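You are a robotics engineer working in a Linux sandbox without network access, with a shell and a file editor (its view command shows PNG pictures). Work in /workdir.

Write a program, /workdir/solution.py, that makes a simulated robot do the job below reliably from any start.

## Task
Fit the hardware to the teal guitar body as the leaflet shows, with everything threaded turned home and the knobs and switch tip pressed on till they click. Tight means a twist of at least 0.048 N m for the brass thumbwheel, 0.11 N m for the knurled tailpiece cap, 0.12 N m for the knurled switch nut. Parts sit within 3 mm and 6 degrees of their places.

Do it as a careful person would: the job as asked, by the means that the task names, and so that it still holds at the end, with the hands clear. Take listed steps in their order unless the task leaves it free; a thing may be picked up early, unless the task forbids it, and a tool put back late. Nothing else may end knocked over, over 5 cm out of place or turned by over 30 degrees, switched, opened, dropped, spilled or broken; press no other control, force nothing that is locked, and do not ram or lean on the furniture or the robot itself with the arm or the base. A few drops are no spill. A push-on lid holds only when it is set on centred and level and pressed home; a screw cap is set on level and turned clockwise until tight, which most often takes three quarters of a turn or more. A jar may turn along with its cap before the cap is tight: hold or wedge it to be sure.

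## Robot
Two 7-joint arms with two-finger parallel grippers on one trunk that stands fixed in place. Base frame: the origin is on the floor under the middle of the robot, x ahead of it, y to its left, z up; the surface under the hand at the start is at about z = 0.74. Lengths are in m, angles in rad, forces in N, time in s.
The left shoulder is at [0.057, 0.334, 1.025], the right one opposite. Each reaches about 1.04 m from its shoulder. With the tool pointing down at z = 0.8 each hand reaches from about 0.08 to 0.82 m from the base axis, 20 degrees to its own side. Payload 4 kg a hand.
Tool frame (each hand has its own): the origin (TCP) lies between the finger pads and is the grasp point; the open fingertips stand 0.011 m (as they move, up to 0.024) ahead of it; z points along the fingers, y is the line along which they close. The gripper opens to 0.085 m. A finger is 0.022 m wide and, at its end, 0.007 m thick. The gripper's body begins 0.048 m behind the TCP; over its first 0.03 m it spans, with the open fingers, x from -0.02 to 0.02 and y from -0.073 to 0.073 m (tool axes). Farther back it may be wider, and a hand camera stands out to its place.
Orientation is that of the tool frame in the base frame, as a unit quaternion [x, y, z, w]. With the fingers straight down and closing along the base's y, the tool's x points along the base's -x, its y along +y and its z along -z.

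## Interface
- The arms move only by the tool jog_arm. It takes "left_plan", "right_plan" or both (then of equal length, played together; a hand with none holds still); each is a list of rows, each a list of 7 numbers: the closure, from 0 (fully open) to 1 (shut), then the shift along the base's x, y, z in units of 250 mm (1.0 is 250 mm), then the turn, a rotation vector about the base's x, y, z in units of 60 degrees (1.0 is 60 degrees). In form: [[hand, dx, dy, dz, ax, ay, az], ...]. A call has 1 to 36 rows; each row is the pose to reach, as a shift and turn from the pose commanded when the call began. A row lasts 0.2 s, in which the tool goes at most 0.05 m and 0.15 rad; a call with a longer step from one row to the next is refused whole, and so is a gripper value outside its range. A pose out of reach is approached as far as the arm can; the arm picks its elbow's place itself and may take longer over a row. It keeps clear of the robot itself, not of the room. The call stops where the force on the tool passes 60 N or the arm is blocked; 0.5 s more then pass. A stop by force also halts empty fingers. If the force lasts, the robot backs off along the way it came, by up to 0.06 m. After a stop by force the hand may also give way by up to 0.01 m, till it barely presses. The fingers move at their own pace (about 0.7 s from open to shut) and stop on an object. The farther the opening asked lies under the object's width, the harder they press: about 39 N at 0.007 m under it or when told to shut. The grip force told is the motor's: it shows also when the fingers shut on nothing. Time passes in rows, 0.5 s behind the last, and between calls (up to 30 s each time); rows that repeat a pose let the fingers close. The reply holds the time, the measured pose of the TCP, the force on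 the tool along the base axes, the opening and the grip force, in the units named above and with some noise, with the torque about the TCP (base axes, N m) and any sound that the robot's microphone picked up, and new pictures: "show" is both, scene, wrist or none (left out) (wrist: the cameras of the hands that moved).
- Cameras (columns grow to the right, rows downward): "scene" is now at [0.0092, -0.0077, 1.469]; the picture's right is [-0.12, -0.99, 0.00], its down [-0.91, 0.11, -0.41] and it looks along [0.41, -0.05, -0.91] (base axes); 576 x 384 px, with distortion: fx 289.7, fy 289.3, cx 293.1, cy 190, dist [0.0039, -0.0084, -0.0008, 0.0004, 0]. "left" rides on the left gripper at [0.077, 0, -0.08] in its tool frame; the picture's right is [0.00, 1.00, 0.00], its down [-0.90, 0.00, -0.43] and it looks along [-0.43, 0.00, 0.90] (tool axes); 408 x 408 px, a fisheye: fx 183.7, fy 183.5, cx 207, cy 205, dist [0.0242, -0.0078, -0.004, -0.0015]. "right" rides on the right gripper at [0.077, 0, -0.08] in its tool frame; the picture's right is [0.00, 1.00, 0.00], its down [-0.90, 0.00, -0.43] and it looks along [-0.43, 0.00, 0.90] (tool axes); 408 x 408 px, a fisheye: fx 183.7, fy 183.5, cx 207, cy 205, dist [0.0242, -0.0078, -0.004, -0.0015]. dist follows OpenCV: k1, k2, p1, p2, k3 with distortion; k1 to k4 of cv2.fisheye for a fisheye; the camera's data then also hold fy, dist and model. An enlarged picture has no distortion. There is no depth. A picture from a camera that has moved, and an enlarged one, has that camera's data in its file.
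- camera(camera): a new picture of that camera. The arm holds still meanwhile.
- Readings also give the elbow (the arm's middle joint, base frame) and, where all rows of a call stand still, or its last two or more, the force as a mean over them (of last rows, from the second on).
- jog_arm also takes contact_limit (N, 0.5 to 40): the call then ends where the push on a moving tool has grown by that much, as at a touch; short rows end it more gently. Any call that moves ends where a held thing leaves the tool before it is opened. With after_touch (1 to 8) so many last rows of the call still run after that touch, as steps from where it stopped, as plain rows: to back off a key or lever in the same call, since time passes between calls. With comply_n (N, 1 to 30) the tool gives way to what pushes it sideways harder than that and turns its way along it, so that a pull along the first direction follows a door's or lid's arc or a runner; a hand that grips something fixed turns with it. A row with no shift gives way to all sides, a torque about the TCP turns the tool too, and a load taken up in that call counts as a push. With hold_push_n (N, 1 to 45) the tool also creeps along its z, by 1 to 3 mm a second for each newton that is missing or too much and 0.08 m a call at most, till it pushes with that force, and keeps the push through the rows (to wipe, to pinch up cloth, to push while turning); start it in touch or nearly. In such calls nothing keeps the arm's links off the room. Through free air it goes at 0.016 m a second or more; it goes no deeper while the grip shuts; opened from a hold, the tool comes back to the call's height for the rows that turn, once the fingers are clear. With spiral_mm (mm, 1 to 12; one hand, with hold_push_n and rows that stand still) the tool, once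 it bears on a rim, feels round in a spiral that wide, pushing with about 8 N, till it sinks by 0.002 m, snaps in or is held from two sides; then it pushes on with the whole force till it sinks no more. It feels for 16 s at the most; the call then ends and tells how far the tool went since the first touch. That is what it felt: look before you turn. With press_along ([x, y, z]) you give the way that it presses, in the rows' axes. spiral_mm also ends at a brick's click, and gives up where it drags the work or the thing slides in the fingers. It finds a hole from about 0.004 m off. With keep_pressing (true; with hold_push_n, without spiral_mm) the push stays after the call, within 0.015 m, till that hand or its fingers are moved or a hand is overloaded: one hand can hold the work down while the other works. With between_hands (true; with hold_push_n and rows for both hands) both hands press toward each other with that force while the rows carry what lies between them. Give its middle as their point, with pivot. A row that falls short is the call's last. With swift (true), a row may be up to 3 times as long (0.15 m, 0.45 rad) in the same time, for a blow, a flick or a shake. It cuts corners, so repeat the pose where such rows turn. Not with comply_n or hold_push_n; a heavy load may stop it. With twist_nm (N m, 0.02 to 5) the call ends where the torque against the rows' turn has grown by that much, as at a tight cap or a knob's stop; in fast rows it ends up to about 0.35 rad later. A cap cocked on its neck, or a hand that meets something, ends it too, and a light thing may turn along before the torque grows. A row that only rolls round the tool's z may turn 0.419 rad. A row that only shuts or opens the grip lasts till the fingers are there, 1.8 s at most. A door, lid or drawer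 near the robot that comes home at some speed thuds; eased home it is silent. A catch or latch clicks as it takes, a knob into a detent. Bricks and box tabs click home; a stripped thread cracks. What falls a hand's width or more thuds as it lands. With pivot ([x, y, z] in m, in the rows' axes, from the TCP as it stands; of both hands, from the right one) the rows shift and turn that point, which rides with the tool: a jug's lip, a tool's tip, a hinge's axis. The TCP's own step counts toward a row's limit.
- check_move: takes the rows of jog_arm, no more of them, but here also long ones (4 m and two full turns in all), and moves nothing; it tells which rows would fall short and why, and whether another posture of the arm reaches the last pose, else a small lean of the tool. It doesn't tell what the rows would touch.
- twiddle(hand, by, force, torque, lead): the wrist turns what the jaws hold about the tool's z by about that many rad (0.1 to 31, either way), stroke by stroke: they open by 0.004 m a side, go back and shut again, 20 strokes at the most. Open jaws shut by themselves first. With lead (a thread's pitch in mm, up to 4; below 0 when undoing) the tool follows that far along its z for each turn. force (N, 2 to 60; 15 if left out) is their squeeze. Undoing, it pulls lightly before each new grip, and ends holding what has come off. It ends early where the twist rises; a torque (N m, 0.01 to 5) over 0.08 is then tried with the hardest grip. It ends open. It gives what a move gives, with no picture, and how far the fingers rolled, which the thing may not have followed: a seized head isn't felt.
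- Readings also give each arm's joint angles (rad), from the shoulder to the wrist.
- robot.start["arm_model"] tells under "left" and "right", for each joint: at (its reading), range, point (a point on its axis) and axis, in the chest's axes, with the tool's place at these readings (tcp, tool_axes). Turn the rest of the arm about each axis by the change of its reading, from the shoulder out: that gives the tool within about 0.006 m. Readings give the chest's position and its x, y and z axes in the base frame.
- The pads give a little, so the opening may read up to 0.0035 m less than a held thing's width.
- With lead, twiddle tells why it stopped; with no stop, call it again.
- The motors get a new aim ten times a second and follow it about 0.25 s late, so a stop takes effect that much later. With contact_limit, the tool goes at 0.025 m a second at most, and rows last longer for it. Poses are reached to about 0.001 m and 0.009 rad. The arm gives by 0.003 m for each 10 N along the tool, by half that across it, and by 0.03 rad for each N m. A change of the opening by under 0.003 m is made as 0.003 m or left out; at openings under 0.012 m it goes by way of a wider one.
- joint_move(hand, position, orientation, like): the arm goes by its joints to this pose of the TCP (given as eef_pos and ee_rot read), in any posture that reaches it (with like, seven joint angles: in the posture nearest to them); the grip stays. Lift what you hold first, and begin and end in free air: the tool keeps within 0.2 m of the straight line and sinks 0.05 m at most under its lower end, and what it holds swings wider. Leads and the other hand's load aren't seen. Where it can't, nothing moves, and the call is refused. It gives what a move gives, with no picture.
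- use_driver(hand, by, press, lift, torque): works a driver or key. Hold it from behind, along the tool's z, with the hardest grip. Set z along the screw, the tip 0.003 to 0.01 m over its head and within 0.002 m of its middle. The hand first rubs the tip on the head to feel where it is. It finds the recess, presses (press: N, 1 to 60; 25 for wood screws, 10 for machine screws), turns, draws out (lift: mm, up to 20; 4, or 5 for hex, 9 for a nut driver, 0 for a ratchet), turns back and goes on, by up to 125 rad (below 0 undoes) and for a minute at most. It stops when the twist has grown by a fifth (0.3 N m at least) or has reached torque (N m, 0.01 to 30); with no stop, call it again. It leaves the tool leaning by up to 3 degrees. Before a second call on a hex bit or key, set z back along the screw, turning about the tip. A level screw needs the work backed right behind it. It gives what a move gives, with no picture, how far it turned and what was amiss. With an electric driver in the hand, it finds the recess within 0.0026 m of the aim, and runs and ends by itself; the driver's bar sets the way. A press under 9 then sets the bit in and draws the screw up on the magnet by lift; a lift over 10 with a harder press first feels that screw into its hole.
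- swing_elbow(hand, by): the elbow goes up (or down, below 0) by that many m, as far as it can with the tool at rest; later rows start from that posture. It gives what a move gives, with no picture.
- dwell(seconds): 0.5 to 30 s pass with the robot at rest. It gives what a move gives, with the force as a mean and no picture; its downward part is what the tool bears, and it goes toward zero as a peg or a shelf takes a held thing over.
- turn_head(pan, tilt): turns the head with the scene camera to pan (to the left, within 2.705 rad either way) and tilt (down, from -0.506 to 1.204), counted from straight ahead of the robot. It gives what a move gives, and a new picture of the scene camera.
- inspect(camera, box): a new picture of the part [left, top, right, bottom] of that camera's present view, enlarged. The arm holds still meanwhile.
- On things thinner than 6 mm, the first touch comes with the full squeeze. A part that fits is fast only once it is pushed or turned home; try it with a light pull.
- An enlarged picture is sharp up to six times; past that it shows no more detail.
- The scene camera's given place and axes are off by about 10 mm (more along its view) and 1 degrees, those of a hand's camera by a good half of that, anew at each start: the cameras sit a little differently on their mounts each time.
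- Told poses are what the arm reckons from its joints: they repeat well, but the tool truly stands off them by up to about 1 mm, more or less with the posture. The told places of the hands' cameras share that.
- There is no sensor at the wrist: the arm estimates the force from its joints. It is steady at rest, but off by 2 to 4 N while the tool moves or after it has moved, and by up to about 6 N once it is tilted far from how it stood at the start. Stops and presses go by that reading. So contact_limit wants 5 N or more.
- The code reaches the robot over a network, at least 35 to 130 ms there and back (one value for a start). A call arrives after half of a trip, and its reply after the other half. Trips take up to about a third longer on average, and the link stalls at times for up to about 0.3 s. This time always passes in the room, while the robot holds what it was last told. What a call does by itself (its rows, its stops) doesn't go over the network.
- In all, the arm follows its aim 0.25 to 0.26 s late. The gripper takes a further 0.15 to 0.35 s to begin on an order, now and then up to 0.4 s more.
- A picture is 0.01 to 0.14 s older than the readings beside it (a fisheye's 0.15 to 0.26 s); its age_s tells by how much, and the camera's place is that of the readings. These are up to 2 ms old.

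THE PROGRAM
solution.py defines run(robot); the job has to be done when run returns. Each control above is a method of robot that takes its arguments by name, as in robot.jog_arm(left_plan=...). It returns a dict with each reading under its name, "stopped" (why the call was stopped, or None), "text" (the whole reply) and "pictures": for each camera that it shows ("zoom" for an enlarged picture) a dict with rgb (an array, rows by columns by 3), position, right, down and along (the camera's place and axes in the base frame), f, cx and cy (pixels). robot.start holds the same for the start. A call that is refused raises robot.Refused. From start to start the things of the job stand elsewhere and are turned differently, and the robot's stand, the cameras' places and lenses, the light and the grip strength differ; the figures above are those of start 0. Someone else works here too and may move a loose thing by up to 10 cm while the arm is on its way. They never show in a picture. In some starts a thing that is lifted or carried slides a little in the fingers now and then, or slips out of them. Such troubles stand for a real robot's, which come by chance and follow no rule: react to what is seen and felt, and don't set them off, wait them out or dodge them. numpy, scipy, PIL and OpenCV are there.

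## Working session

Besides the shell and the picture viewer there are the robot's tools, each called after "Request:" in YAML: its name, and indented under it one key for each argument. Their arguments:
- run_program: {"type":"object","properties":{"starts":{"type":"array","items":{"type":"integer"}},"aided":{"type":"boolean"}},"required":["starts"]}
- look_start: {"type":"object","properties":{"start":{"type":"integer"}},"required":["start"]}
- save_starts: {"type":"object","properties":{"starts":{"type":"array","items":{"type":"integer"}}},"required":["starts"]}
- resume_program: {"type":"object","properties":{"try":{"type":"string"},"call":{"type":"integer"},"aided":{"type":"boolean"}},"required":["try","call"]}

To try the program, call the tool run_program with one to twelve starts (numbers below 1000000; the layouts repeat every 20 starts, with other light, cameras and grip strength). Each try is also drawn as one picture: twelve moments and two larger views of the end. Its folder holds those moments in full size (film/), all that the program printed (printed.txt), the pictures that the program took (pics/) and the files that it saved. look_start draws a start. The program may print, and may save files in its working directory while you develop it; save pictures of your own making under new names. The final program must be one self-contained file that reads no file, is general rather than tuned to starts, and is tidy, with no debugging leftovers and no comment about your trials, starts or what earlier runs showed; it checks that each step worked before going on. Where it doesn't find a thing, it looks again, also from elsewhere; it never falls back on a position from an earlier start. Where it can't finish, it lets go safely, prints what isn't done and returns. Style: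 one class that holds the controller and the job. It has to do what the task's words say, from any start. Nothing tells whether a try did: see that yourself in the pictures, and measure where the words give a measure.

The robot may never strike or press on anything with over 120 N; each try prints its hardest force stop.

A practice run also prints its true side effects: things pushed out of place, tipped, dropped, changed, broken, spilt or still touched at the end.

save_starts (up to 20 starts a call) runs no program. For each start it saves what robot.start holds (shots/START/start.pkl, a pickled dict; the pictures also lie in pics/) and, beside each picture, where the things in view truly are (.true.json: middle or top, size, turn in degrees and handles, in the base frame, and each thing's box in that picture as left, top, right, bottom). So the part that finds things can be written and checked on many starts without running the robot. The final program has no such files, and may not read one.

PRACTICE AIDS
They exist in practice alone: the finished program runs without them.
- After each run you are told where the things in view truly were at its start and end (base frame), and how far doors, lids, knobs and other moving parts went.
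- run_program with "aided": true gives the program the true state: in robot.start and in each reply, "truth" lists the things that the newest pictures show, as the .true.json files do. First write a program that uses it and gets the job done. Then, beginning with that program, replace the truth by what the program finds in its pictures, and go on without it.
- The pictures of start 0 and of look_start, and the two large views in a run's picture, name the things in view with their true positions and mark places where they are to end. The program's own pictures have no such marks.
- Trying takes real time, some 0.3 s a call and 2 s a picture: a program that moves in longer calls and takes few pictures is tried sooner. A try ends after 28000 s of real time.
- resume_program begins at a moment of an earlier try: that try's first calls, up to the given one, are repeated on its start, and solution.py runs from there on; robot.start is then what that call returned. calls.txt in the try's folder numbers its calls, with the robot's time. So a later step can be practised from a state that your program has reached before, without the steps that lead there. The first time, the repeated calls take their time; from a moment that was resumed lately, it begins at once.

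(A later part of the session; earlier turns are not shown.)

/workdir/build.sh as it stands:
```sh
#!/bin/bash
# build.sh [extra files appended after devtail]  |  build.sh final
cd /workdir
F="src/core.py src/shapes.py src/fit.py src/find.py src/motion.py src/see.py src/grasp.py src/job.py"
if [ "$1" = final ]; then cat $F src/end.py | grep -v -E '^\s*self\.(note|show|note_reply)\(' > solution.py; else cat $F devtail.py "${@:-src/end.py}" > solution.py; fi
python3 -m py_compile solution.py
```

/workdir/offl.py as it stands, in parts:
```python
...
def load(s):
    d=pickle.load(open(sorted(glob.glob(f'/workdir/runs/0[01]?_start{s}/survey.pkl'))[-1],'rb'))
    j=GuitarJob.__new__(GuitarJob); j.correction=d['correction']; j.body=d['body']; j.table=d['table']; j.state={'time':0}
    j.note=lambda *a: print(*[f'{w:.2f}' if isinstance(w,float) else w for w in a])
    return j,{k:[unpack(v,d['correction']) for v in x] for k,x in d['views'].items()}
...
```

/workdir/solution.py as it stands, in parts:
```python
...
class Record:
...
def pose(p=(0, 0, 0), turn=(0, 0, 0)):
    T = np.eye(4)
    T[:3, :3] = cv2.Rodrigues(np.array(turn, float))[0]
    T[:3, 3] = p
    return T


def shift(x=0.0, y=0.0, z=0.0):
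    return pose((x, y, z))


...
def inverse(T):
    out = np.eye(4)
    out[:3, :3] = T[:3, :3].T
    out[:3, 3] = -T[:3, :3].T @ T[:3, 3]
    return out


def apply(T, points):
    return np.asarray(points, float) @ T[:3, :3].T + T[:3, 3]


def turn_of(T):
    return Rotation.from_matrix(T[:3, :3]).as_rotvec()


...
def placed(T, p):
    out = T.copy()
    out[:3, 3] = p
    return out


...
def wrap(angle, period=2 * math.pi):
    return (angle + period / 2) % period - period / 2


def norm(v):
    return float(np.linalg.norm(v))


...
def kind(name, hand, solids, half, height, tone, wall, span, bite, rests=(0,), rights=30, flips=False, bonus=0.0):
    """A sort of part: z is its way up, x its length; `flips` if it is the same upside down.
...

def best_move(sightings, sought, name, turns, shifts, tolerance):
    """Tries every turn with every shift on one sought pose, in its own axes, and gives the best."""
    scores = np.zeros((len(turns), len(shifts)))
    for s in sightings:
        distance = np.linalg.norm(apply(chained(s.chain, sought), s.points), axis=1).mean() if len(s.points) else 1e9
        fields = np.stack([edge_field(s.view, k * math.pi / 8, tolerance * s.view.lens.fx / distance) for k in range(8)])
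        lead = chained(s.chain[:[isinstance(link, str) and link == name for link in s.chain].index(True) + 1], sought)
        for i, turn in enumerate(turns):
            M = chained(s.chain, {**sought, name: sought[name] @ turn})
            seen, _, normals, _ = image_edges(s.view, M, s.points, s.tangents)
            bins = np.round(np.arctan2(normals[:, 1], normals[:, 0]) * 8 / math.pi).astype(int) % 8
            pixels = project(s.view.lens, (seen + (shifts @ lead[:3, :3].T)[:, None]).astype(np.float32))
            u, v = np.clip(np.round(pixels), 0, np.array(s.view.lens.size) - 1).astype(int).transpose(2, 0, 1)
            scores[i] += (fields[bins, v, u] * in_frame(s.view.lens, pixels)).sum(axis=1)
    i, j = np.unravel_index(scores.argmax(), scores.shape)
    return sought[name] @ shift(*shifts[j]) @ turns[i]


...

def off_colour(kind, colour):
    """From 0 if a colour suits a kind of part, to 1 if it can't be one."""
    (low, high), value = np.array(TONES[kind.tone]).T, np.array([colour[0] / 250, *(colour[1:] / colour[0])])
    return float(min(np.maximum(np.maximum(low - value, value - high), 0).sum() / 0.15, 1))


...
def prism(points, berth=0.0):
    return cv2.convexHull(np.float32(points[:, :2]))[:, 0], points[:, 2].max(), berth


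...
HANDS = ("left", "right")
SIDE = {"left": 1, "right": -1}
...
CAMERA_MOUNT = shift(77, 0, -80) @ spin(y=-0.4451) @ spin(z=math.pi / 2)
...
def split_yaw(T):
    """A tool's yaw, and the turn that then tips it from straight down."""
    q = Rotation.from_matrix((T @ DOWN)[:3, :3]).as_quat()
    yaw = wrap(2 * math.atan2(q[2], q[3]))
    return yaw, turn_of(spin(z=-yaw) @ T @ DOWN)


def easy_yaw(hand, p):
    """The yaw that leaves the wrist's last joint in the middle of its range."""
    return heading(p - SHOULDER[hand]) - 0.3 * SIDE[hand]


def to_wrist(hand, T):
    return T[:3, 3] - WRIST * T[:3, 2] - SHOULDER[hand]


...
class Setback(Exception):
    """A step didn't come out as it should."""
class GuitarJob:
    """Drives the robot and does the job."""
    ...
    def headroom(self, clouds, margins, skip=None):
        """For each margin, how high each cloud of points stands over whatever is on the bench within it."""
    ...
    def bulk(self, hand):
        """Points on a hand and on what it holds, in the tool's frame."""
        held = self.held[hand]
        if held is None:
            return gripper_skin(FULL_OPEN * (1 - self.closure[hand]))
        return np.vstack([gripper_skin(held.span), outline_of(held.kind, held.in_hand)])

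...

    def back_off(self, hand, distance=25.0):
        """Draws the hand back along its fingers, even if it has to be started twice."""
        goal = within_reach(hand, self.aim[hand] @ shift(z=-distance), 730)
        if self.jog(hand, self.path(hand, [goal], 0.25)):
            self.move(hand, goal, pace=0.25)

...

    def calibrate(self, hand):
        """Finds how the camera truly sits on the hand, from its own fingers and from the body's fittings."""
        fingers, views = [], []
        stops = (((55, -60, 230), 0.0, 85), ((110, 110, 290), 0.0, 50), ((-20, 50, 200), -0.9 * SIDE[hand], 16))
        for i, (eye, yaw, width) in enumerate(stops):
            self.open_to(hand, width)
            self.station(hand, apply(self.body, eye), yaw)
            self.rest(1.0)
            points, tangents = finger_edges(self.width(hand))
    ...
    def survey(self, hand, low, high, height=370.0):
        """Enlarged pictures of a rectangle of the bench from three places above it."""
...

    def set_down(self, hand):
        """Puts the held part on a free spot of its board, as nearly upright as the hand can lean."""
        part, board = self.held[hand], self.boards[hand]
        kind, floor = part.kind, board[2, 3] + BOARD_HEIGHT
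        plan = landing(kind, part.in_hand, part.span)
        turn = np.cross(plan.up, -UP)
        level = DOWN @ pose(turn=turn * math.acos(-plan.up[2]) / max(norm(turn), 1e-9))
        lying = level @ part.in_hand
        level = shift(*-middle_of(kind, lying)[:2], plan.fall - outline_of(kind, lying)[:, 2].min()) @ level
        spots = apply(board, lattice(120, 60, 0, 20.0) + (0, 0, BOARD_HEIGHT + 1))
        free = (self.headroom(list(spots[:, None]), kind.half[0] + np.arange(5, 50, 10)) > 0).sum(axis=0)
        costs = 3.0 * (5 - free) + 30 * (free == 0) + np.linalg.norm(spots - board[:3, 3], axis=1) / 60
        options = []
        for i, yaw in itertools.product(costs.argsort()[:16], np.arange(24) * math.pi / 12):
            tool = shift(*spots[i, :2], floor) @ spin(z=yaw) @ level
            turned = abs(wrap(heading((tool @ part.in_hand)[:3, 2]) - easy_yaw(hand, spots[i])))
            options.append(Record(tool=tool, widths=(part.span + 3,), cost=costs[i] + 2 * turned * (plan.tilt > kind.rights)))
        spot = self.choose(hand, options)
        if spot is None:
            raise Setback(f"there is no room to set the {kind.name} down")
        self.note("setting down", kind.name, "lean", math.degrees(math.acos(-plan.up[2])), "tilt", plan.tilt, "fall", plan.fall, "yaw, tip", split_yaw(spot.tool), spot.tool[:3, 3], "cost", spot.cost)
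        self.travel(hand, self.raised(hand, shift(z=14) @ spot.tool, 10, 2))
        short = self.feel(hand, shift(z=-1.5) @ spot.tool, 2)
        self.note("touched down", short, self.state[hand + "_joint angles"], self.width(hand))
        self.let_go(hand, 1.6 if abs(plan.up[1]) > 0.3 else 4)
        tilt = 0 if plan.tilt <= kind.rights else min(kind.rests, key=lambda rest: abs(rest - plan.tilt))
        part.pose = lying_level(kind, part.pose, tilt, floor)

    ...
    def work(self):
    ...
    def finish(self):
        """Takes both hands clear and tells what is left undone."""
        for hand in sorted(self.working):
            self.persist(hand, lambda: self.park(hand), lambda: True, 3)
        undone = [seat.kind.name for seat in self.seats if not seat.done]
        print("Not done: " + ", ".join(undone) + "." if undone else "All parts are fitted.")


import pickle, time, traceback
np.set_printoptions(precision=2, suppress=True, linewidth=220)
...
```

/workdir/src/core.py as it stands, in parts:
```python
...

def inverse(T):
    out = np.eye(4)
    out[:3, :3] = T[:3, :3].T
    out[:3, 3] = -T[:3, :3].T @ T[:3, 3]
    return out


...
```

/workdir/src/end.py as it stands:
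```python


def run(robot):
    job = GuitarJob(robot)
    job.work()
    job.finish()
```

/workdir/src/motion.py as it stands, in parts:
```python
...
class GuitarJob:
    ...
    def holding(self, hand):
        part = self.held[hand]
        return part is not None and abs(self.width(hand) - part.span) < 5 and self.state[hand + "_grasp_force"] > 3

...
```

```bash
cd /workdir; cat mock0.py seed.py offl.py t_find.py strips.py; ls runs found; cat exp6.py
```

```text
# smoke test: kinematics only, noise pictures, support forced high
import sys,os,pickle,numpy as np
os.makedirs('/tmp/mock',exist_ok=True); os.chdir('/tmp/mock')
G={'__name__':'sol'}; exec(compile(open('/workdir/solution.py').read(),'/workdir/solution.py','exec'),G); globals().update({k:v for k,v in G.items() if not k.startswith('__')})
G['support']=lambda *a:0.9; G['settle']=lambda k,T,*a,**o:(T,0.9)
class Robot:
    class Refused(Exception): pass
    def __init__(s,n):
        s.start=pickle.load(open(f'/workdir/shots/{n}/start.pkl','rb')); s.t=0; s.w={h:85. for h in HANDS}; s.T={}; s.q={h:s.start[h+'_joint angles'][6] for h in HANDS}; s.n=0
        for h in HANDS:
            s.T[h]=shift(*(1000*np.array(s.start[h+'_eef_pos']))); s.T[h][:3,:3]=Rotation.from_quat(s.start[h+'_ee_rot']).as_matrix()
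    def reply(s,**k):
        s.n+=1; r=dict(time=s.t,stopped=None,text='chest axes\n',pictures={},**k)
        for h in HANDS:
            r.update({h+'_eef_pos':s.T[h][:3,3]/1000,h+'_ee_rot':Rotation.from_matrix(s.T[h][:3,:3]).as_quat(),h+'_width':s.w[h]/1000,h+'_ft_force':[0,0,0],h+'_torque':[0,0,0],h+'_grasp_force':30,h+'_joint angles':[0]*6+[s.q[h]]})
        return r
    def jog_arm(s,left_plan=None,right_plan=None,**o):
        for h,p in (('left',left_plan),('right',right_plan)):
            if not p: continue
            assert len(p)<=36; T0=s.T[h]
            for r in p:
                T=placed(pose(turn=np.array(r[4:])*math.pi/3)@T0,T0[:3,3]+250*np.array(r[1:4]))
                assert norm(T[:3,3]-s.T[h][:3,3])<=50 and norm(turn_of(T@inverse(s.T[h])))<=0.15 and 0<=r[0]<=1,('row',r)
                s.q[h]+=-SIDE[h]*(wrap(split_yaw(T)[0]-split_yaw(s.T[h])[0])-wrap(bearing(h,T[:3,3])-bearing(h,s.T[h][:3,3])))
                s.T[h]=T; s.w[h]=85*(1-r[0]); s.t+=0.2
        s.t+=0.7; return s.reply()
    def dwell(s,seconds): s.t+=seconds; return s.reply()
    def twiddle(s,**k): s.t+=10; return s.reply()
    def pic(s,h):
        C=s.T[h]@CAMERA_MOUNT
        return dict(rgb=np.random.randint(100,104,(408,408,3)).astype(np.uint8),position=C[:3,3]/1000,right=C[:3,0],down=C[:3,1],along=C[:3,2],f=400,cx=204,cy=204)
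    def camera(s,camera): r=s.reply(); r['pictures'][camera]=s.pic(camera); return r
    def inspect(s,camera,box): r=s.reply(); r['pictures']['zoom']=s.pic(camera); return r
for n in sys.argv[1:]:
    R=Robot(int(n)); G['run'](R); print(n,'calls',R.n,'sim',R.t)
# seed.py starts... -> /tmp/seed.py with calibration + found parts for dev experiments
import sys,pickle,glob,base64,zlib,numpy as np
out={}
for s in map(int,sys.argv[1:]):
    d=pickle.load(open(sorted(glob.glob(f'/workdir/runs/0[01]?_start{s}/survey.pkl'))[-1],'rb'))
    st=pickle.load(open(f'/workdir/shots/{s}/start.pkl','rb'))
    R=pickle.load(open(f'/workdir/found/{s}.pkl','rb'))
    out[s]=dict(key=list(st['left_eef_pos'])+list(st['right_eef_pos']),correction={h:v.tolist() for h,v in d['correction'].items()},body=d['body'].tolist(),table=float(d['body'][2,3]-44),
        boards=[R[h][0].tolist() for h in R],parts=[(p[0],p[1].round(5).tolist()) for h in R for p in R[h][1]])
open('/tmp/seed.py','w').write('SEED='+repr(out)+'''
ALLK={k.name:k for k in (PAD,SILVER,BLACK,RING,WHEEL,BRIDGE,BAR,CAP,JACK,WASHER,NUT,AMBER,VOLUME,TIP)}
def seeded(robot,s=None):
    j=GuitarJob(robot); key=np.r_[robot.start['left_eef_pos'],robot.start['right_eef_pos']]
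    if s is None: s=min(SEED,key=lambda s:norm(key-SEED[s]['key']))
    d=SEED[s]; j.s=s; j.correction={h:np.array(v) for h,v in d['correction'].items()}; j.body=np.array(d['body']); j.table=d['table']
    j.boards=[placed(np.array(b),(b[0][3],b[1][3],j.table)) for b in d['boards']]
    def clean(T):
        T=np.array(T); u,_,vt=np.linalg.svd(T[:3,:3]); T[:3,:3]=u@vt; return T
    j.parts=[Record(kind=ALLK[n],pose=clean(T)) for n,T in d['parts']]
    return j
''')
import sys,pickle,glob,time,subprocess
subprocess.run("cd /workdir; cat src/core.py src/shapes.py src/fit.py $(for f in find motion see grasp job; do [ -f src/$f.py ] && echo src/$f.py; done) > /tmp/lib_%d.py"%__import__('os').getpid(),shell=True)
exec(compile(open('/tmp/lib_%d.py'%__import__('os').getpid()).read(),'/tmp/lib_%d.py'%__import__('os').getpid(),'exec'))
np.set_printoptions(precision=2,suppress=True,linewidth=170)
cv2.setNumThreads(1)
def unpack(d,corr=None):
    v=Record(**d); v.lens=Record(**v.lens); v.image,v.grain=prepare(v.rgb)
    if not hasattr(v,'stop'): v.stop=tuple(np.round(v.told[:3,3]/7))
    if corr is not None: v.camera=v.told@inverse(corr[v.hand])
    return v
def load(s):
    d=pickle.load(open(sorted(glob.glob(f'/workdir/runs/0[01]?_start{s}/survey.pkl'))[-1],'rb'))
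    j=GuitarJob.__new__(GuitarJob); j.correction=d['correction']; j.body=d['body']; j.table=d['table']; j.state={'time':0}
    j.note=lambda *a: print(*[f'{w:.2f}' if isinstance(w,float) else w for w in a])
    return j,{k:[unpack(v,d['correction']) for v in x] for k,x in d['views'].items()}
def draw(v,items,scale=2,col=(255,0,255)):
    im=cv2.resize(v.rgb[:,:,::-1],None,fx=scale,fy=scale,interpolation=cv2.INTER_CUBIC)
    for sol,T in items:
        M=inverse(v.camera)@T; eye=inverse(M)[:3,3]
        P,_=all_edges(sol,eye,1.5); P=P[~hidden(sol,P,eye)]
        for u in project(v.lens,apply(M,P)):
            u=(u+0.5)*scale-0.5
            if abs(u).max()<1e4: cv2.circle(im,(int(u[0]*8),int(u[1]*8)),5,col,-1,cv2.LINE_AA,3)
    return im
def tile(ims,cols,out='/tmp/o.png'):
    H=max(i.shape[0] for i in ims); W=max(i.shape[1] for i in ims)
    ims=[cv2.copyMakeBorder(i,0,H-i.shape[0],0,W-i.shape[1],0) for i in ims]
    while len(ims)%cols: ims.append(np.zeros((H,W,3),np.uint8))
    cv2.imwrite(out,np.vstack([np.hstack(ims[i:i+cols]) for i in range(0,len(ims),cols)]))
def ortho(views,low,high,z,ppm=1.5,items=()):
    x,y=np.meshgrid(np.arange(high[0],low[0],-1/ppm),np.arange(high[1],low[1],-1/ppm),indexing='ij')
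    G=np.dstack([x,y,np.full_like(x,z)]); out=np.zeros(x.shape+(3,),np.uint8)
    for v in sorted(views,key=lambda v:v.lens.fx):
        px=project(v.lens,apply(inverse(v.camera),G)); ok=in_frame(v.lens,px)
        out[ok]=sample(v.rgb,px)[ok][:,::-1]
    eye=views[0].camera[:3,3]
    for name,sol,T in items:
        e=apply(inverse(T),eye); P,_=all_edges(sol,e,2.0); P=apply(T,P[~hidden(sol,P,e)])
        Q=eye+(P-eye)*((z-eye[2])/(P[:,2:]-eye[2]))
        U=np.c_[(high[1]-Q[:,1])*ppm,(high[0]-Q[:,0])*ppm]
        for u in U: cv2.circle(out,(int(u[0]*8),int(u[1]*8)),4,(255,0,255),-1,cv2.LINE_AA,3)
        if len(U): cv2.putText(out,name,(int(U[:,0].min()),int(U[:,1].min())-2),0,0.38,(0,0,160),1,cv2.LINE_AA)
    return out
TRUTH=pickle.load(open('/workdir/truth.pkl','rb'))
RECT={'left':((-185,200),(315,510)),'right':((-185,-545),(315,-215))}
KINDS=[PAD,SILVER,BLACK,RING,WHEEL,BRIDGE,BAR,CAP,JACK,WASHER,NUT,AMBER,VOLUME,TIP]
exec(open('/workdir/offl.py').read())
ALL=[PAD,PAD,SILVER,BLACK,RING,RING,WHEEL,WHEEL,BRIDGE,BAR,CAP,CAP,JACK,WASHER,NUT,AMBER,AMBER,VOLUME,VOLUME,TIP]
names={'foam pad':'pad','silver pickup':'silver','black pickup':'black bridge','pickup ring':'ring','thumbwheel':'wheel','saddle bridge':'saddle','tailpiece':'bar','tailpiece cap':'cap','jack plate':'jack','switch washer':'washer','black knob':'volume'}
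for s in map(int,sys.argv[1:]):
  j,V=load(s); c=j.body[:2,3]; t=time.time(); res={}; msg=[]
  for h in HANDS:
    lo,hi=c+RECT[h][0]-(30,0),c+RECT[h][1]
    ch=chart_of(V[h],lo,hi,j.table+14); want=[k for k in ALL if k.hand==h]
    B,bs=find_board(ch,V[h],j.table)
    F=find_parts(ch,V[h],want,[j.table,j.table+8])
    res[h]=(B,[(p.kind.name,p.pose,p.support,p.doubt,colour_of(p.kind,p.pose,showing(V[h],p.kind,p.pose))) for p in F])
    if len(F)<len(want): msg.append(f'{h} only {len(F)}')
    if bs<0.6: msg.append(f'board {bs:.2f}')
    for k in KINDS:
        if k.hand!=h: continue
        for o in [o for o in TRUTH[s] if names.get(k.name,'#') in o['name']]:
            near=[p for p in F if p.kind is k and norm(middle_of(k,p.pose)[:2]-1000*np.array(o['centre'][:2]))<7]
            if not near: msg.append(f'MISS {k.name}'); continue
            e=middle_of(k,near[0].pose)-1000*np.array(o['centre']); tl=math.degrees(tilt_of(near[0].pose))
            if norm(e)>2.8 or abs(tl-o['tilt'])>3: msg.append(f'off {k.name} {e.round(1)} tilt {tl:.0f}/{o["tilt"]} su {near[0].support:.2f}')
    msg+=[f'({p.kind.name} {math.degrees(tilt_of(p.pose)):.0f} {p.support:.2f})' for p in F if p.kind in (AMBER,VOLUME,NUT,TIP) and (tilt_of(p.pose)>0.05 or p.support<0.55)]
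  pickle.dump(res,open(f'/workdir/found/{s}.pkl','wb'))
  print(s,'%.0fs'%(time.time()-t),'; '.join(msg),flush=True)
import sys,cv2,glob,numpy as np
# strips.py run names... -> /tmp/o.png
run=sys.argv[1]; ims=[cv2.imread(sorted(glob.glob(f'{run}/{n}*.jpg'))[0] if '/' not in n else sorted(glob.glob(n+'*.jpg'))[0]) for n in sys.argv[2:]]
T=[im[:,i:i+408] for im in ims for i in range(0,im.shape[1],408)]
cols=min(len(T),4 if len(T)%3 else 3)
while len(T)%cols: T.append(np.zeros_like(T[0]))
cv2.imwrite('/tmp/o.png',np.vstack([np.hstack(T[i:i+cols]) for i in range(0,len(T),cols)]))
found:
0.pkl
1.pkl
10.pkl
11.pkl
12.pkl
13.pkl
14.pkl
15.pkl
16.pkl
17.pkl
18.pkl
19.pkl
2.pkl
3.pkl
4.pkl
5.pkl
6.pkl
7.pkl
8.pkl
9.pkl

runs:
002_start1
003_start0
004_start0
005_start0
006_start0
007_start0
008_start0
009_start0
009_start1
009_start2
009_start4
010_start10
010_start11
010_start12
010_start13
010_start14
010_start15
010_start3
010_start5
010_start6
010_start7
010_start8
010_start9
011_start16
011_start17
011_start18
011_start19
012_start15
012_start2
012_start7
012_start8
013_start1
014_start0
014_start1
014_start16
015_start0
015_start13
015_start14
015_start16
015_start3
016_start7
def short(r): return [l for l in r['text'].split('\n') if not any(k in l for k in ('eef_pos','ee_rot','joint','elbow','chest','time:'))]
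def mine(j,hand): return 'z %.2f'%j.tool(hand)[2,3], j.force(hand), np.array(j.state[hand+'_torque']), 'w %.1f'%j.width(hand), j.state[hand+'_grasp_force']
def extra(r): return r['text'].split('chest axes')[1].split('\n')[1:]

def ex(r): return [l for l in extra(r) if 'head pan' not in l]
def bring(j,seat,off=(0,0,0)):
    kind=seat.kind; hand=kind.hand
    part=min([p for p in j.parts if p.kind is kind and not any(s.part is p for s in j.seats)],key=lambda p:tilt_of(p.pose))
    j.note('=====',kind.name); j.pick(hand,part)
    home,above=j.line_up(hand,seat); j.z=lambda: j.tool(hand)[2,3]-home[2,3]+seat.pose[2,3]
    goal=shift(z=seat.entry+2.5-seat.pose[2,3])@shift(*off)@home
    j.move(hand,goal,pace=0.1); j.note('over entry',twist_of(inverse(goal)@j.tool(hand))*[1,1,1,57,57,57])
    for k in range(2):
        j.jog(hand,[goal]); j.note('  corrected',twist_of(inverse(goal)@j.tool(hand))*[1,1,1,57,57,57])
    j.feel(hand,shift(z=above-3)@shift(*off)@home,1.5)
    j.note('lowered: foot at',j.z(),'wanted',seat.pose[2,3]+above,twist_of(inverse(j.aimed(hand))@j.tool(hand))*[1,1,1,57,57,57],mine(j,hand))
    if j.z()>seat.entry-1.5:
        r=j.jog(hand,[j.aimed(hand)]*3,hold_push_n=8,spiral_mm=4); j.note('spiral',j.z(),twist_of(inverse(home)@j.tool(hand))*[1,1,1,57,57,57],mine(j,hand),ex(r))
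        j.feel(hand,placed(home,(*j.tool(hand)[:2,3],home[2,3]+above-3)),1.5); j.note('lowered again',j.z(),mine(j,hand))
    return hand,part,home
def leave(j,seat,hand,part,home,look=True):
    kind=seat.kind
    j.set_opening(hand,GRIPS[kind.name][1]+8); j.held[hand]=None; seat.part=part; part.pose=home@part.in_hand
    j.move(hand,shift(z=35)@j.aimed(hand),pace=0.3)
    if look: check(j,seat,hand,home)
def check(j,seat,hand,home):
    part,kind=seat.part,seat.kind
    views=j.views_round(hand,outline_of(kind,part.pose),split_yaw(home)[0],10)
    others=[([BODY[0]]+RECESSES,j.body)]+[(s.kind.solids,s.part.pose) for s in j.seats if s.part and s is not seat]
    T,fit=fit_part(kind,part.pose,views,others=others)
    j.note('ended at',twist_of(inverse(j.body@seat.pose)@T)*[1,1,1,57,57,57],'fit',fit); j.show('end',views,[(kind.solids,T)])
def screw(j,seat,torques,lead,off=(0,0,0)):
    hand,part,home=bring(j,seat,off); j.held[hand]=None
    for t in torques:
        for k in range(3):
            r=j.call('twiddle',hand=hand,by=20.0,force=15,torque=t,lead=lead); j.aim[hand]=None
            j.note('twiddle',t,j.z(),twist_of(inverse(home)@j.tool(hand))[:2],'yaw',split_yaw(j.tool(hand))[0],j.state[hand+'_joint angles'][6],mine(j,hand),ex(r))
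            if r['stopped']: break
        if 'crack' in r['text'] or not r['stopped']: break
    leave(j,seat,hand,part,home)
def press(j,seat,off=(0,0,0)):
    hand,part,home=bring(j,seat,off); foot=j.z(); leave(j,seat,hand,part,home,False)
    j.set_opening(hand,2); top=lambda: j.tool(hand)[2,3]-tip_reach(2)+0.5-j.body[2,3]-seat.kind.height
    T=upright(apply(j.body@seat.pose,(0,0,seat.kind.height+tip_reach(2))),split_yaw(home)[0])
    j.move(hand,shift(z=foot-seat.pose[2,3]+4)@T,pace=0.3); j.feel(hand,shift(z=-3)@T,1.5); j.note('touched top: foot',top(),mine(j,hand))
    for k in range(7):
        r=j.jog(hand,[shift(z=-2.5)@j.aimed(hand)]*2); j.aim[hand]=None
        j.note('press',top(),mine(j,hand),ex(r))
        if j.force(hand)[2]>32: break
    j.move(hand,shift(z=45)@j.tool(hand),pace=0.2); j.set_opening(hand,30); check(j,seat,hand,home)
def precision(j,hand):
    rng=np.random.default_rng(1); C=j.tool(hand)
    def go(poses):
        nonlocal C
        j.aim[hand]=C; j.jog(hand,poses); C=poses[-1]
    err=lambda G: np.r_[j.tool(hand)[:3,3]-G[:3,3],turn_of(j.tool(hand)@inverse(G))*57]
    for k in range(9):
        G=upright(j.body[:3,3]+(rng.uniform(-100,50),rng.uniform(0,150),100),rng.uniform(-.3,.3))
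        j.aim[hand]=C; go(j.path(hand,[shift(z=30)@G,G],1.0)); j.note('arrive',err(G)); j.rest(); j.note('  rested',err(G))
        G=shift(z=-15)@G; j.aim[hand]=C; go(j.path(hand,[G],0.1)); j.note('  lower',err(G))
        for i in range(3):
            e=err(G); go([placed(pose(turn=-e[3:]/57*(1,0.5,0)[k%3])@C,C[:3,3]-e[:3]*(1,0.5,1)[k%3])]); j.note('  fix',k%3,err(G),err(C)[:3])
        G=shift(z=-6)@G; go([shift(z=-1.5*i)@C for i in range(1,5)]); j.note('  down',err(G))
def run(robot):
    j=seeded(robot); j.park('right'); j.park('left'); S=j.seats
    j.fixtures=[prism(j.body[:3,3]+np.array([(x,y,z-43) for x in (195+z*0.55,360) for y in (-220,220)]),10) for z in (30,70,110,160,257)]
    def lay(seat,off=(0,0,0)): leave(j,seat,*bring(j,seat,off))
    if j.s==0: screw(j,S[6],(0.07,0.1,0.14,0.2,0.3),0.75,(0,2,0))
    if j.s==16: lay(S[8],(0,2.5,0)); screw(j,S[10],(0.15,0.2,0.3,0.45),1.0)
    if j.s==3: lay(S[13]); screw(j,S[14],(0.15,0.2,0.3,0.45),1.0,(2,0,0))
    if j.s==13: press(j,S[15]); press(j,S[17],(0,2,0)); j.move('left',shift(z=100)@j.tool('left')); j.park('left'); press(j,S[19],(2,0,0))
    if j.s==14: precision(j,'left')
```

```bash
cd /workdir; cat > seed.py <<'EOF'
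# seed.py starts... -> /tmp/seed.py with calibration + found parts for dev experiments
import sys,pickle,glob,base64,zlib,numpy as np
out={}
for s in map(int,sys.argv[1:]):
    d=pickle.load(open(sorted(glob.glob(f'/workdir/runs/0[01]?_start{s}/survey.pkl'))[-1],'rb'))
    st=pickle.load(open(f'/workdir/shots/{s}/start.pkl','rb'))
    R=pickle.load(open(f'/workdir/found/{s}.pkl','rb'))
    out[s]=dict(key=list(st['left_eef_pos'])+list(st['right_eef_pos']),correction={h:v.tolist() for h,v in d['correction'].items()},body=d['body'].tolist(),table=float(d['body'][2,3]-44),
        boards={h:R[h][0].tolist() for h in R},parts=[(p[0],p[1].round(5).tolist()) for h in R for p in R[h][1]])
open('/tmp/seed.py','w').write('SEED='+repr(out)+'''
def seeded(robot,s=None):
    j=GuitarJob(robot); key=np.r_[robot.start['left_eef_pos'],robot.start['right_eef_pos']]
    if s is None: s=min(SEED,key=lambda s:norm(key-SEED[s]['key']))
    d=SEED[s]; j.s=s; j.correction={h:np.array(v) for h,v in d['correction'].items()}; j.body=np.array(d['body']); j.table=d['table']
    j.boards={h:placed(np.array(b),(b[0][3],b[1][3],j.table)) for h,b in d['boards'].items()}
    def clean(T):
        T=np.array(T); u,_,vt=np.linalg.svd(T[:3,:3]); T[:3,:3]=u@vt; return T
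    for n,T in d['parts']: next(p for p in j.parts if p.kind.name==n and p.pose is None).pose=clean(T)
    j.fixtures=[prism(j.body[:3,3]+np.array([(x,y,z+24-44) for x in (190+z*0.577,380) for y in (-220,220)]),5.0) for z in range(0,265,24)]
    return j
''')
EOF
python3 seed.py $(seq 0 19)
cat > mock0.py <<'EOF'
# smoke test: kinematics only, perception stubbed; usage mock0.py [-v] starts
import sys,os,pickle,numpy as np,time as _t
os.makedirs('/tmp/mock',exist_ok=True); os.chdir('/tmp/mock')
G={'__name__':'sol'}; exec(compile(open('/workdir/solution.py').read(),'/workdir/solution.py','exec'),G); exec(open('/tmp/seed.py').read(),G); globals().update({k:v for k,v in G.items() if not k.startswith('__')})
cv2.setNumThreads(1)
G['support']=lambda *a:0.9; G['settle']=lambda k,T,*a,**o:(T,0.9); G['fit_part']=lambda k,T,*a,**o:(T,0.9); G['adjust']=lambda s,f,*a:f; G['best_move']=lambda s,f,n,*a:f[n]
G['off_colour']=lambda *a:0; G['colour_of']=lambda *a:0
G['sight']=lambda v,*a,**o:Record(view=v,points=np.zeros((1,3)),tangents=np.zeros((1,3)),chain=[])
G['prepare']=lambda rgb:(None,1)
GuitarJob.show=lambda *a:None
def search(j,hand,part): raise Setback('search '+part.kind.name)
GuitarJob.search=search
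class Robot:
    class Refused(Exception): pass
    def __init__(s,n):
        s.start=pickle.load(open(f'/workdir/shots/{n}/start.pkl','rb')); s.t=0; s.w={h:85. for h in HANDS}; s.T={}; s.q={h:s.start[h+'_joint angles'][6] for h in HANDS}; s.n=0; s.pics=0; s.warn=set(); s.span=0
        for h in HANDS:
            s.T[h]=shift(*(1000*np.array(s.start[h+'_eef_pos']))); s.T[h][:3,:3]=Rotation.from_quat(s.start[h+'_ee_rot']).as_matrix()
    def reply(s,stopped=None,text='',**k):
        s.n+=1; r=dict(time=s.t,stopped=stopped,text='chest axes\n'+text,pictures={},**k)
        for h in HANDS:
            r.update({h+'_eef_pos':s.T[h][:3,3]/1000,h+'_ee_rot':Rotation.from_matrix(s.T[h][:3,:3]).as_quat(),h+'_width':s.w[h]/1000,h+'_ft_force':[0,0,0],h+'_torque':[0,0,0],h+'_grasp_force':30,h+'_joint angles':[0]*6+[s.q[h]]})
        return r
    def jog_arm(s,left_plan=None,right_plan=None,**o):
        caller=[f.name for f in __import__('traceback').extract_stack()]
        for h,p in (('left',left_plan),('right',right_plan)):
            if not p: continue
            assert len(p)<=36; T0=s.T[h]
            for r in p:
                T=placed(pose(turn=np.array(r[4:])*math.pi/3)@T0,T0[:3,3]+250*np.array(r[1:4]))
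                assert norm(T[:3,3]-s.T[h][:3,3])<=50 and norm(turn_of(T@inverse(s.T[h])))<=(0.419 if 'screw' in caller else 0.15) and 0<=r[0]<=1,('row',r,caller)
                s.q[h]+=-SIDE[h]*(wrap(split_yaw(T)[0]-split_yaw(s.T[h])[0])-wrap(easy_yaw(h,T[:3,3])-easy_yaw(h,s.T[h][:3,3])))
                s.T[h]=T; s.w[h]=85*(1-r[0]); s.t+=0.2
                where=(h,[c for c in caller if c in('pick','set_down','line_up','insert','screw','press','check','park','calibrate')][-1:],s.seat)
                if abs(s.q[h])>3.0: s.warn.add(f'q7 {where}')
                if norm(to_wrist(h,T))>733: s.warn.add(f'reach {where}')
                if 'move' in caller and 'insert' not in caller and 'back_off' not in caller and caller[-5]!='pick' and CHECK:
                    room=s.j.headroom([apply(T,s.j.bulk(h))],[1]).min()
                    if room<1: s.warn.add(f'room {where}')
            if 'pick' in caller and 'grip' in caller: s.span=s.j.lastspan
            if 'let_go' in caller: s.span=0
            s.w[h]=max(s.w[h],s.span-1 if s.span else 0)
        s.t+=0.7; return s.reply(text='heard: snap' if 'press' in caller else '')
    def dwell(s,seconds): s.t+=seconds; return s.reply()
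    def twiddle(s,**k): s.t+=10; return s.reply('twist')
    def pic(s,h):
        C=s.T[h]@CAMERA_MOUNT; s.pics+=1
        return dict(rgb=np.zeros((408,408,3),np.uint8),position=C[:3,3]/1000,right=C[:3,0],down=C[:3,1],along=C[:3,2],f=400,cx=204,cy=204)
    def camera(s,camera): r=s.reply(); r['pictures'][camera]=s.pic(camera); return r
    def inspect(s,camera,box): r=s.reply(); r['pictures']['zoom']=s.pic(camera); return r
_pg=GuitarJob.plan_grasp
def pg(j,*a):
    t=_t.time(); g=_pg(j,*a); j.robot.tp=max(j.robot.tp,_t.time()-t); j.lastspan=g.widths[1] if g else 0; return g
GuitarJob.plan_grasp=pg
_fit=GuitarJob.fit
def fit(j,hand,seat): j.robot.seat=j.seats.index(seat); return _fit(j,hand,seat)
GuitarJob.fit=fit; GuitarJob.get_ready=lambda *a:None
CHECK='-c' in sys.argv
for n in [a for a in sys.argv[1:] if a[0]!='-']:
    G['LOG']=open(f'log{n}.txt','w'); t=_t.time()
    R=Robot(int(n)); R.seat=-1; R.tp=0; j=R.j=seeded(R,int(n)); j.work(); j.finish(); print('START',n,'calls',R.n,'pics',R.pics,'sim %.0f'%R.t,'cpu %.0f plan %.1f'%(_t.time()-t,R.tp),sorted(R.warn),flush=True)
EOF
./build.sh; timeout 500 python3 mock0.py 0 -c
```

```text
Setback: the amber knob doesn't sit right.
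Setback: there is no room for the fingers at the amber knob.
Setback: there is no room for the fingers at the amber knob.
Setback: there is no room for the fingers at the amber knob.
Setback: there is no room for the fingers at the amber knob.
Setback: there is no room for the fingers at the amber knob.
Setback: there is no room for the fingers at the amber knob.
Setback: there is no room for the fingers at the amber knob.
Setback: there is no room for the fingers at the amber knob.
Setback: there is no room for the fingers at the amber knob.
Setback: there is no room for the fingers at the amber knob.
Setback: there is no room for the fingers at the amber knob.
Setback: there is no room for the fingers at the amber knob.
Setback: there is no room for the fingers at the amber knob.
Setback: there is no room for the fingers at the amber knob.
Setback: there is no room for the fingers at the amber knob.
Setback: the black knob can't go on as it is held.
Setback: the black knob can't go on as it is held.
Setback: the black knob can't go on as it is held.
Setback: the black knob can't go on as it is held.
Setback: the black knob can't go on as it is held.
Setback: the black knob can't go on as it is held.
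Setback: the black knob can't go on as it is held.
Setback: the black knob can't go on as it is held.
Setback: the black knob can't go on as it is held.
Setback: the black knob can't go on as it is held.
Setback: the black knob can't go on as it is held.
Setback: the black knob can't go on as it is held.
Setback: the black knob can't go on as it is held.
Setback: the black knob can't go on as it is held.
Setback: the black knob can't go on as it is held.
Setback: the black knob can't go on as it is held.
Setback: the switch tip can't go on as it is held.
Setback: the switch tip can't go on as it is held.
Setback: the switch tip can't go on as it is held.
Setback: the switch tip can't go on as it is held.
Setback: the switch tip can't go on as it is held.
Setback: the switch tip can't go on as it is held.
Setback: the switch tip can't go on as it is held.
Setback: the switch tip can't go on as it is held.
Not done: amber knob, amber knob, black knob, black knob, switch tip.
START 0 calls 1086 pics 216 sim 1548 cpu 167 plan 8.1 ["q7 ('left', ['pick'], 15)", "q7 ('left', ['pick'], 16)", "q7 ('left', ['pick'], 17)", "q7 ('left', [], 15)", "q7 ('left', [], 16)", "reach ('left', ['park'], 18)", "reach ('left', ['pick'], 15)", "reach ('left', ['pick'], 16)", "reach ('left', ['pick'], 17)", "reach ('left', ['pick'], 18)", "reach ('left', ['set_down'], 17)", "room ('left', ['park'], 18)", "room ('left', ['pick'], 17)", "room ('left', ['pick'], 18)", "room ('left', ['set_down'], 17)"]
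```

```bash
cd /workdir; grep -n -A22 "===== amber knob 15" /tmp/mock/log0.txt | cut -c1-260; grep "=====" /tmp/mock/log0.txt
```

```text
181:[696s 36r #478] ===== amber knob 15
182-[704s 37r #485] examined amber knob [357.86 368.66 755.28] [0. 0. 0.] tilt 0.00 fit 0.90 colour 0
183-[706s 38r #488] hover [0. 0. 0.] fit 0.90 0.90 yaw, tip -0.52 [-0.    0.21 -0.  ] cost 2.83 (33.5, 23.5) True depth 15.03
184-[709s 38r #490] gripped 22.50 30 short 0.00 [ 0.  0.  0.  0.  0. -0.]
185-[716s 39r #497] target [0.02 0.06 0.32] -0.00 fit 0.90
186-[718s 39r #500] in hand [0. 0. 0.] [0. 0. 0.] 0.90 | slid [0. 0. 0.] [0. 0. 0.] 0.90 w 22.50
187-[718s 39r #500] target [0.06 0.23 1.17] 0.00 fit 0.90
188-[719s 39r #501] over entry [ -5.64  -1.08 -21.54  -0.    -0.    -0.  ] yaw -1.05
189-[722s 39r #502] lowered 0 foot 2.30 wanted 4.30 [0. 0.] [0, 0, 0] 22.50
190-[725s 39r #505]     jog_arm ['heard: snap']
191-[726s 39r #506]     jog_arm ['heard: snap']
192-[729s 39r #507]     jog_arm ['heard: snap']
193-[729s 39r #507] touched top -3.00
194-[731s 39r #508]     jog_arm ['heard: snap']
195-[731s 39r #508] pressed -14.00 [0, 0, 0] 2 None
196-[733s 39r #509]     jog_arm ['heard: snap']
197-[735s 39r #512] checked [  0.47   0.91 -17.19] 2.40 fit 0.90 colour 0
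198-[739s 40r #518] checked again [ 14.57 329.79 403.56  -0.     0.    -0.  ] 251.97 fit 0.90 0.90
199-[739s 40r #518] SETBACK the amber knob doesn't sit right
200-[747s 41r #526] examined amber knob [355.95 286.25 955.41] [0. 0. 0.] tilt 0.00 fit 0.90 colour 0
201-[747s 42r #526] SETBACK there is no room for the fingers at the amber knob
202-[765s 44r #535] examined amber knob [355.95 286.25 955.41] [0. 0. 0.] tilt 0.00 fit 0.90 colour 0
203-[765s 45r #535] SETBACK there is no room for the fingers at the amber knob
[13s 1r #4] ===== foam pad 0
[40s 3r #32] ===== foam pad 1
[67s 5r #60] ===== black pickup 2
[95s 7r #88] ===== silver pickup 3
[123s 9r #116] ===== pickup ring 4
[150s 10r #144] ===== pickup ring 5
[178s 12r #172] ===== thumbwheel 6
[261s 14r #211] ===== thumbwheel 7
[343s 17r #249] ===== tailpiece 8
[370s 19r #277] ===== saddle bridge 9
[398s 20r #305] ===== tailpiece cap 10
[478s 24r #343] ===== tailpiece cap 11
[557s 27r #381] ===== jack plate 12
[583s 30r #409] ===== switch washer 13
[611s 33r #438] ===== switch nut 14
[696s 36r #478] ===== amber knob 15
[818s 55r #579] ===== amber knob 16
[925s 72r #650] ===== black knob 17
[1159s 102r #796] ===== black knob 18
[1382s 130r #940] ===== switch tip 19
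```

```bash
cd /workdir; python3 - <<'EOF'
import re
p='src/core.py'; s=open(p).read()
s=s.replace('''def inverse(T):
    out = np.eye(4)
    out[:3, :3] = T[:3, :3].T
    out[:3, 3] = -T[:3, :3].T @ T[:3, 3]
    return out
''','''def inverse(T):
    return np.linalg.inv(T)
''')
open(p,'w').write(s)
p='src/motion.py'; s=open(p).read()
s=s.replace('''self.state[hand + "_grasp_force"] > 3''','''self.state[hand + "_grasp_force"] > 1.2''')
open(p,'w').write(s)
EOF
./build.sh; (timeout 550 python3 mock0.py 0 1 2 3 4 5 6 7 8 9 -c > /tmp/m1.txt 2>&1 &  timeout 550 python3 mock0.py 10 11 12 13 14 15 16 17 18 19 -c > /tmp/m2.txt 2>&1; wait); cat /tmp/m1.txt /tmp/m2.txt | uniq -c | cut -c1-600
```

```text
      1 All parts are fitted.
      1 START 0 calls 646 pics 140 sim 878 cpu 55 plan 1.2 []
      1 All parts are fitted.
      1 START 1 calls 646 pics 140 sim 881 cpu 54 plan 1.3 ["q7 ('left', ['screw'], 10)", "q7 ('left', ['screw'], 11)", "q7 ('left', ['screw'], 6)", "q7 ('left', ['screw'], 7)"]
      8 Setback: there is no room for the fingers at the tailpiece cap.
      1 Not done: tailpiece cap.
      1 START 2 calls 689 pics 152 sim 881 cpu 88 plan 2.0 ["room ('right', ['pick'], 19)"]
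      1 All parts are fitted.
      1 START 3 calls 646 pics 140 sim 879 cpu 47 plan 1.2 ["q7 ('left', ['screw'], 10)", "q7 ('left', ['screw'], 11)", "q7 ('left', ['screw'], 6)", "q7 ('left', ['screw'], 7)"]
      1 All parts are fitted.
      1 START 4 calls 662 pics 143 sim 905 cpu 56 plan 1.3 ["q7 ('left', ['screw'], 10)", "q7 ('left', ['screw'], 11)", "q7 ('left', ['screw'], 6)", "q7 ('left', ['screw'], 7)"]
      1 All parts are fitted.
      1 START 5 calls 646 pics 140 sim 872 cpu 54 plan 1.3 []
      1 All parts are fitted.
      1 START 6 calls 646 pics 140 sim 880 cpu 60 plan 1.3 []
      8 Setback: there is no room for the fingers at the tailpiece cap.
      1 Not done: tailpiece cap.
      1 START 7 calls 704 pics 155 sim 893 cpu 87 plan 1.8 []
      1 All parts are fitted.
      1 START 10 calls 646 pics 140 sim 879 cpu 55 plan 1.3 ["q7 ('left', ['screw'], 10)", "q7 ('left', ['screw'], 11)", "q7 ('left', ['screw'], 6)", "q7 ('left', ['screw'], 7)"]
      1 All parts are fitted.
      1 START 11 calls 662 pics 143 sim 892 cpu 96 plan 21.2 ["q7 ('left', ['screw'], 10)", "q7 ('left', ['screw'], 11)", "q7 ('left', ['screw'], 6)", "q7 ('left', ['screw'], 7)", "room ('left', ['pick'], 10)"]
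      1 All parts are fitted.
      1 START 12 calls 646 pics 140 sim 878 cpu 54 plan 1.3 []
      1 All parts are fitted.
      1 START 13 calls 646 pics 140 sim 870 cpu 57 plan 1.3 []
      1 All parts are fitted.
      1 START 14 calls 646 pics 140 sim 881 cpu 57 plan 1.4 []
      1 All parts are fitted.
      1 START 15 calls 663 pics 143 sim 912 cpu 60 plan 1.2 ["q7 ('left', ['screw'], 10)", "q7 ('left', ['screw'], 11)", "q7 ('left', ['screw'], 6)", "q7 ('left', ['screw'], 7)"]
      8 Setback: there is no room for the fingers at the tailpiece cap.
      1 Not done: tailpiece cap.
      1 START 16 calls 672 pics 149 sim 847 cpu 81 plan 2.0 ["q7 ('left', ['screw'], 10)", "q7 ('left', ['screw'], 6)", "q7 ('left', ['screw'], 7)"]
      1 All parts are fitted.
      1 START 17 calls 646 pics 140 sim 878 cpu 53 plan 1.3 []
```

```bash
cd /workdir; for s in 2 7 16 11 4; do echo "--- $s"; grep -A40 "===== tailpiece cap 10" /tmp/mock/log$s.txt | grep -E "examined|hover|setting|SETBACK|=====" | head -12| cut -c1-220; done; grep -A14 "===== switch tip" /tmp/mock/log2.txt | cut -c1-220
```

```text
--- 2
[397s 133r #1597] ===== tailpiece cap 10
[402s 135r #1603] examined tailpiece cap [498.6  305.87 754.28] [0. 0. 0.] tilt 0.00 fit 0.90 colour 0
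[404s 136r #1606] hover [0. 0. 0.] fit 0.90 0.90 yaw, tip -0.26 [-0.  0. -0.] cost 0.03 (25.7, 15.7) True depth 11.80
[477s 137r #1635] ===== tailpiece cap 11
[482s 139r #1641] examined tailpiece cap [494.28 224.09 746.2 ] [0. 0. 0.] tilt 85.47 fit 0.90 colour 0
[482s 141r #1641] SETBACK there is no room for the fingers at the tailpiece cap
[489s 144r #1649] examined tailpiece cap [494.28 224.09 746.2 ] [0. 0. 0.] tilt 85.47 fit 0.90 colour 0
[489s 146r #1649] SETBACK there is no room for the fingers at the tailpiece cap
[497s 148r #1657] examined tailpiece cap [494.28 224.09 746.2 ] [0. 0. 0.] tilt 85.47 fit 0.90 colour 0
[497s 149r #1657] SETBACK there is no room for the fingers at the tailpiece cap
[503s 151r #1665] examined tailpiece cap [494.28 224.09 746.2 ] [0. 0. 0.] tilt 85.47 fit 0.90 colour 0
[503s 153r #1665] SETBACK there is no room for the fingers at the tailpiece cap
--- 7
[399s 436r #4886] ===== tailpiece cap 10
[404s 437r #4892] examined tailpiece cap [488.31 288.75 754.22] [0. 0. 0.] tilt 0.00 fit 0.90 colour 0
[406s 439r #4895] hover [0. 0. 0.] fit 0.90 0.90 yaw, tip -0.52 [-0. -0.  0.] cost 0.04 (25.7, 15.7) True depth 11.80
[479s 439r #4924] ===== tailpiece cap 11
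[483s 441r #4930] examined tailpiece cap [603.41 213.45 746.94] [0. 0. 0.] tilt 90.00 fit 0.90 colour 0
[483s 443r #4930] SETBACK there is no room for the fingers at the tailpiece cap
[490s 445r #4938] examined tailpiece cap [603.41 213.45 746.94] [0. 0. 0.] tilt 90.00 fit 0.90 colour 0
[490s 447r #4938] SETBACK there is no room for the fingers at the tailpiece cap
[498s 449r #4946] examined tailpiece cap [603.41 213.45 746.94] [0. 0. 0.] tilt 90.00 fit 0.90 colour 0
[498s 450r #4946] SETBACK there is no room for the fingers at the tailpiece cap
[504s 452r #4954] examined tailpiece cap [603.41 213.45 746.94] [0. 0. 0.] tilt 90.00 fit 0.90 colour 0
[504s 454r #4954] SETBACK there is no room for the fingers at the tailpiece cap
--- 16
[395s 401r #4214] ===== tailpiece cap 10
[400s 403r #4220] examined tailpiece cap [497.52 438.34 753.64] [0. 0. 0.] tilt 0.00 fit 0.90 colour 0
[402s 404r #4223] hover [0. 0. 0.] fit 0.90 0.90 yaw, tip 0.00 [-0. -0.  0.] cost 0.02 (25.7, 15.7) True depth 11.80
[475s 405r #4252] ===== tailpiece cap 11
[479s 407r #4258] examined tailpiece cap [552.41 371.3  746.21] [0. 0. 0.] tilt 90.00 fit 0.90 colour 0
[479s 409r #4258] SETBACK there is no room for the fingers at the tailpiece cap
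[486s 411r #4266] examined tailpiece cap [552.41 371.3  746.21] [0. 0. 0.] tilt 90.00 fit 0.90 colour 0
[486s 413r #4266] SETBACK there is no room for the fingers at the tailpiece cap
[494s 415r #4274] examined tailpiece cap [552.41 371.3  746.21] [0. 0. 0.] tilt 90.00 fit 0.90 colour 0
[494s 417r #4274] SETBACK there is no room for the fingers at the tailpiece cap
[501s 419r #4282] examined tailpiece cap [552.41 371.3  746.21] [0. 0. 0.] tilt 90.00 fit 0.90 colour 0
[501s 421r #4282] SETBACK there is no room for the fingers at the tailpiece cap
--- 11
[397s 76r #951] ===== tailpiece cap 10
[402s 97r #957] examined tailpiece cap [622.45 351.89 754.02] [0. 0. 0.] tilt 0.00 fit 0.90 colour 0
[404s 118r #960] hover [0. 0. 0.] fit 0.90 0.90 yaw, tip -1.05 [-0.   -0.42 -0.  ] cost 25.80 (25.7, 15.7) True depth 1.80
[478s 119r #989] ===== tailpiece cap 11
[483s 120r #995] examined tailpiece cap [622.52 350.51 754.84] [0. 0. 0.] tilt 12.21 fit 0.90 colour 0
[486s 122r #998] hover [0. 0. 0.] fit 0.90 0.90 yaw, tip -1.57 [ 0.02 -0.21  0.  ] cost 0.71 (25.7, 15.7) True depth 11.80
[559s 122r #1027] ===== jack plate 12
[563s 123r #1033] examined jack plate [726.47 347.65 759.61] [0. 0. 0.] tilt 0.00 fit 0.90 colour 0
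[566s 124r #1036] hover [0. 0. 0.] fit 0.90 0.90 yaw, tip -0.26 [0. 0. 0.] cost 0.01 (42, 32) True depth 8.40
[585s 125r #1055] ===== switch washer 13
--- 4
[402s 266r #2932] ===== tailpiece cap 10
[407s 267r #2938] examined tailpiece cap [390.49 372.25 755.15] [0. 0. 0.] tilt 7.28 fit 0.90 colour 0
[410s 268r #2941] hover [0. 0. 0.] fit 0.90 0.90 yaw, tip -0.52 [-0.    0.13  0.  ] cost 0.31 (25.7, 15.7) True depth 11.80
[482s 268r #2970] ===== tailpiece cap 11
[487s 269r #2976] examined tailpiece cap [504.44 315.07 747.59] [0. 0. 0.] tilt 90.00 fit 0.90 colour 0
[489s 270r #2979] hover [0. 0. 0.] fit 0.90 0.90 yaw, tip -1.50 [-0. -0.  0.] cost 26.47 (25.7, 15.7) False depth 9.30
[493s 270r #2982] setting down tailpiece cap lean 60.16 tilt 29.84 fall 0.97 yaw, tip -1.57 [-0.   -1.05 -0.  ] [561.15 489.59 769.94] cost 2.46
[508s 272r #2992] examined tailpiece cap [561.15 468.61 754.15] [0. 0. 0.] tilt 0.00 fit 0.90 colour 0
[511s 273r #2995] hover [0. 0. 0.] fit 0.90 0.90 yaw, tip 0.00 [-0.  0.  0.] cost 0.01 (25.7, 15.7) True depth 11.80
[584s 274r #3024] ===== jack plate 12
[588s 275r #3030] examined jack plate [634.39 352.14 753.57] [0. 0. 0.] tilt 0.00 fit 0.90 colour 0
[591s 276r #3033] hover [0. 0. 0.] fit 0.90 0.90 yaw, tip 0.00 [ 0.  0. -0.] cost 0.08 (42, 32) True depth 8.40
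[812s 190r #1929] ===== switch tip 19
[822s 191r #1936] examined switch tip [ 369.44 -474.06  745.06] [0. 0. 0.] tilt 90.00 fit 0.90 colour 0
[824s 192r #1939] hover [0. 0. 0.] fit 0.90 0.90 yaw, tip -1.63 [-0.    0.42 -0.  ] cost 21.57 (20, 10) False depth 6.50
[827s 192r #1941] gripped 9.00 30 short 0.00 [-0.  0.  0.  0.  0.  0.]
[828s 192r #1942] setting down switch tip lean 66.00 tilt 0.00 fall 0.00 yaw, tip 1.83 [-0.   -1.15  0.  ] [ 558.25 -379.21  770.65] cost 1.66
[839s 193r #1945] touched down 0.00 [0, 0, 0, 0, 0, 0, 1.6555695583059986] 9.00
[849s 195r #1953] examined switch tip [ 552.57 -357.98  755.71] [0. 0. 0.] tilt 0.00 fit 0.90 colour 0
[852s 196r #1956] hover [0. 0. 0.] fit 0.90 0.90 yaw, tip 0.26 [-0.  0.  0.] cost 0.00 (20, 10) True depth 13.20
[854s 196r #1958] gripped 9.00 30 short 0.00 [0. 0. 0. 0. 0. 0.]
[861s 197r #1965] target [0. 0. 0.] -0.00 fit 0.90
[863s 197r #1968] in hand [0. 0. 0.] [-0.  0. -0.] 0.90 | slid [0. 0. 0.] [-0.  0. -0.] 0.90 w 9.00
[863s 197r #1968] target [0. 0. 0.] -0.00 fit 0.90
[864s 197r #1969] over entry [-0.  -0.  -7.5 -0.   0.   0. ] yaw 0.79
[866s 197r #1970] lowered 0 foot 19.50 wanted 21.50 [0. 0.] [0, 0, 0] 9.00
[869s 197r #1973]     jog_arm ['heard: snap']
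```

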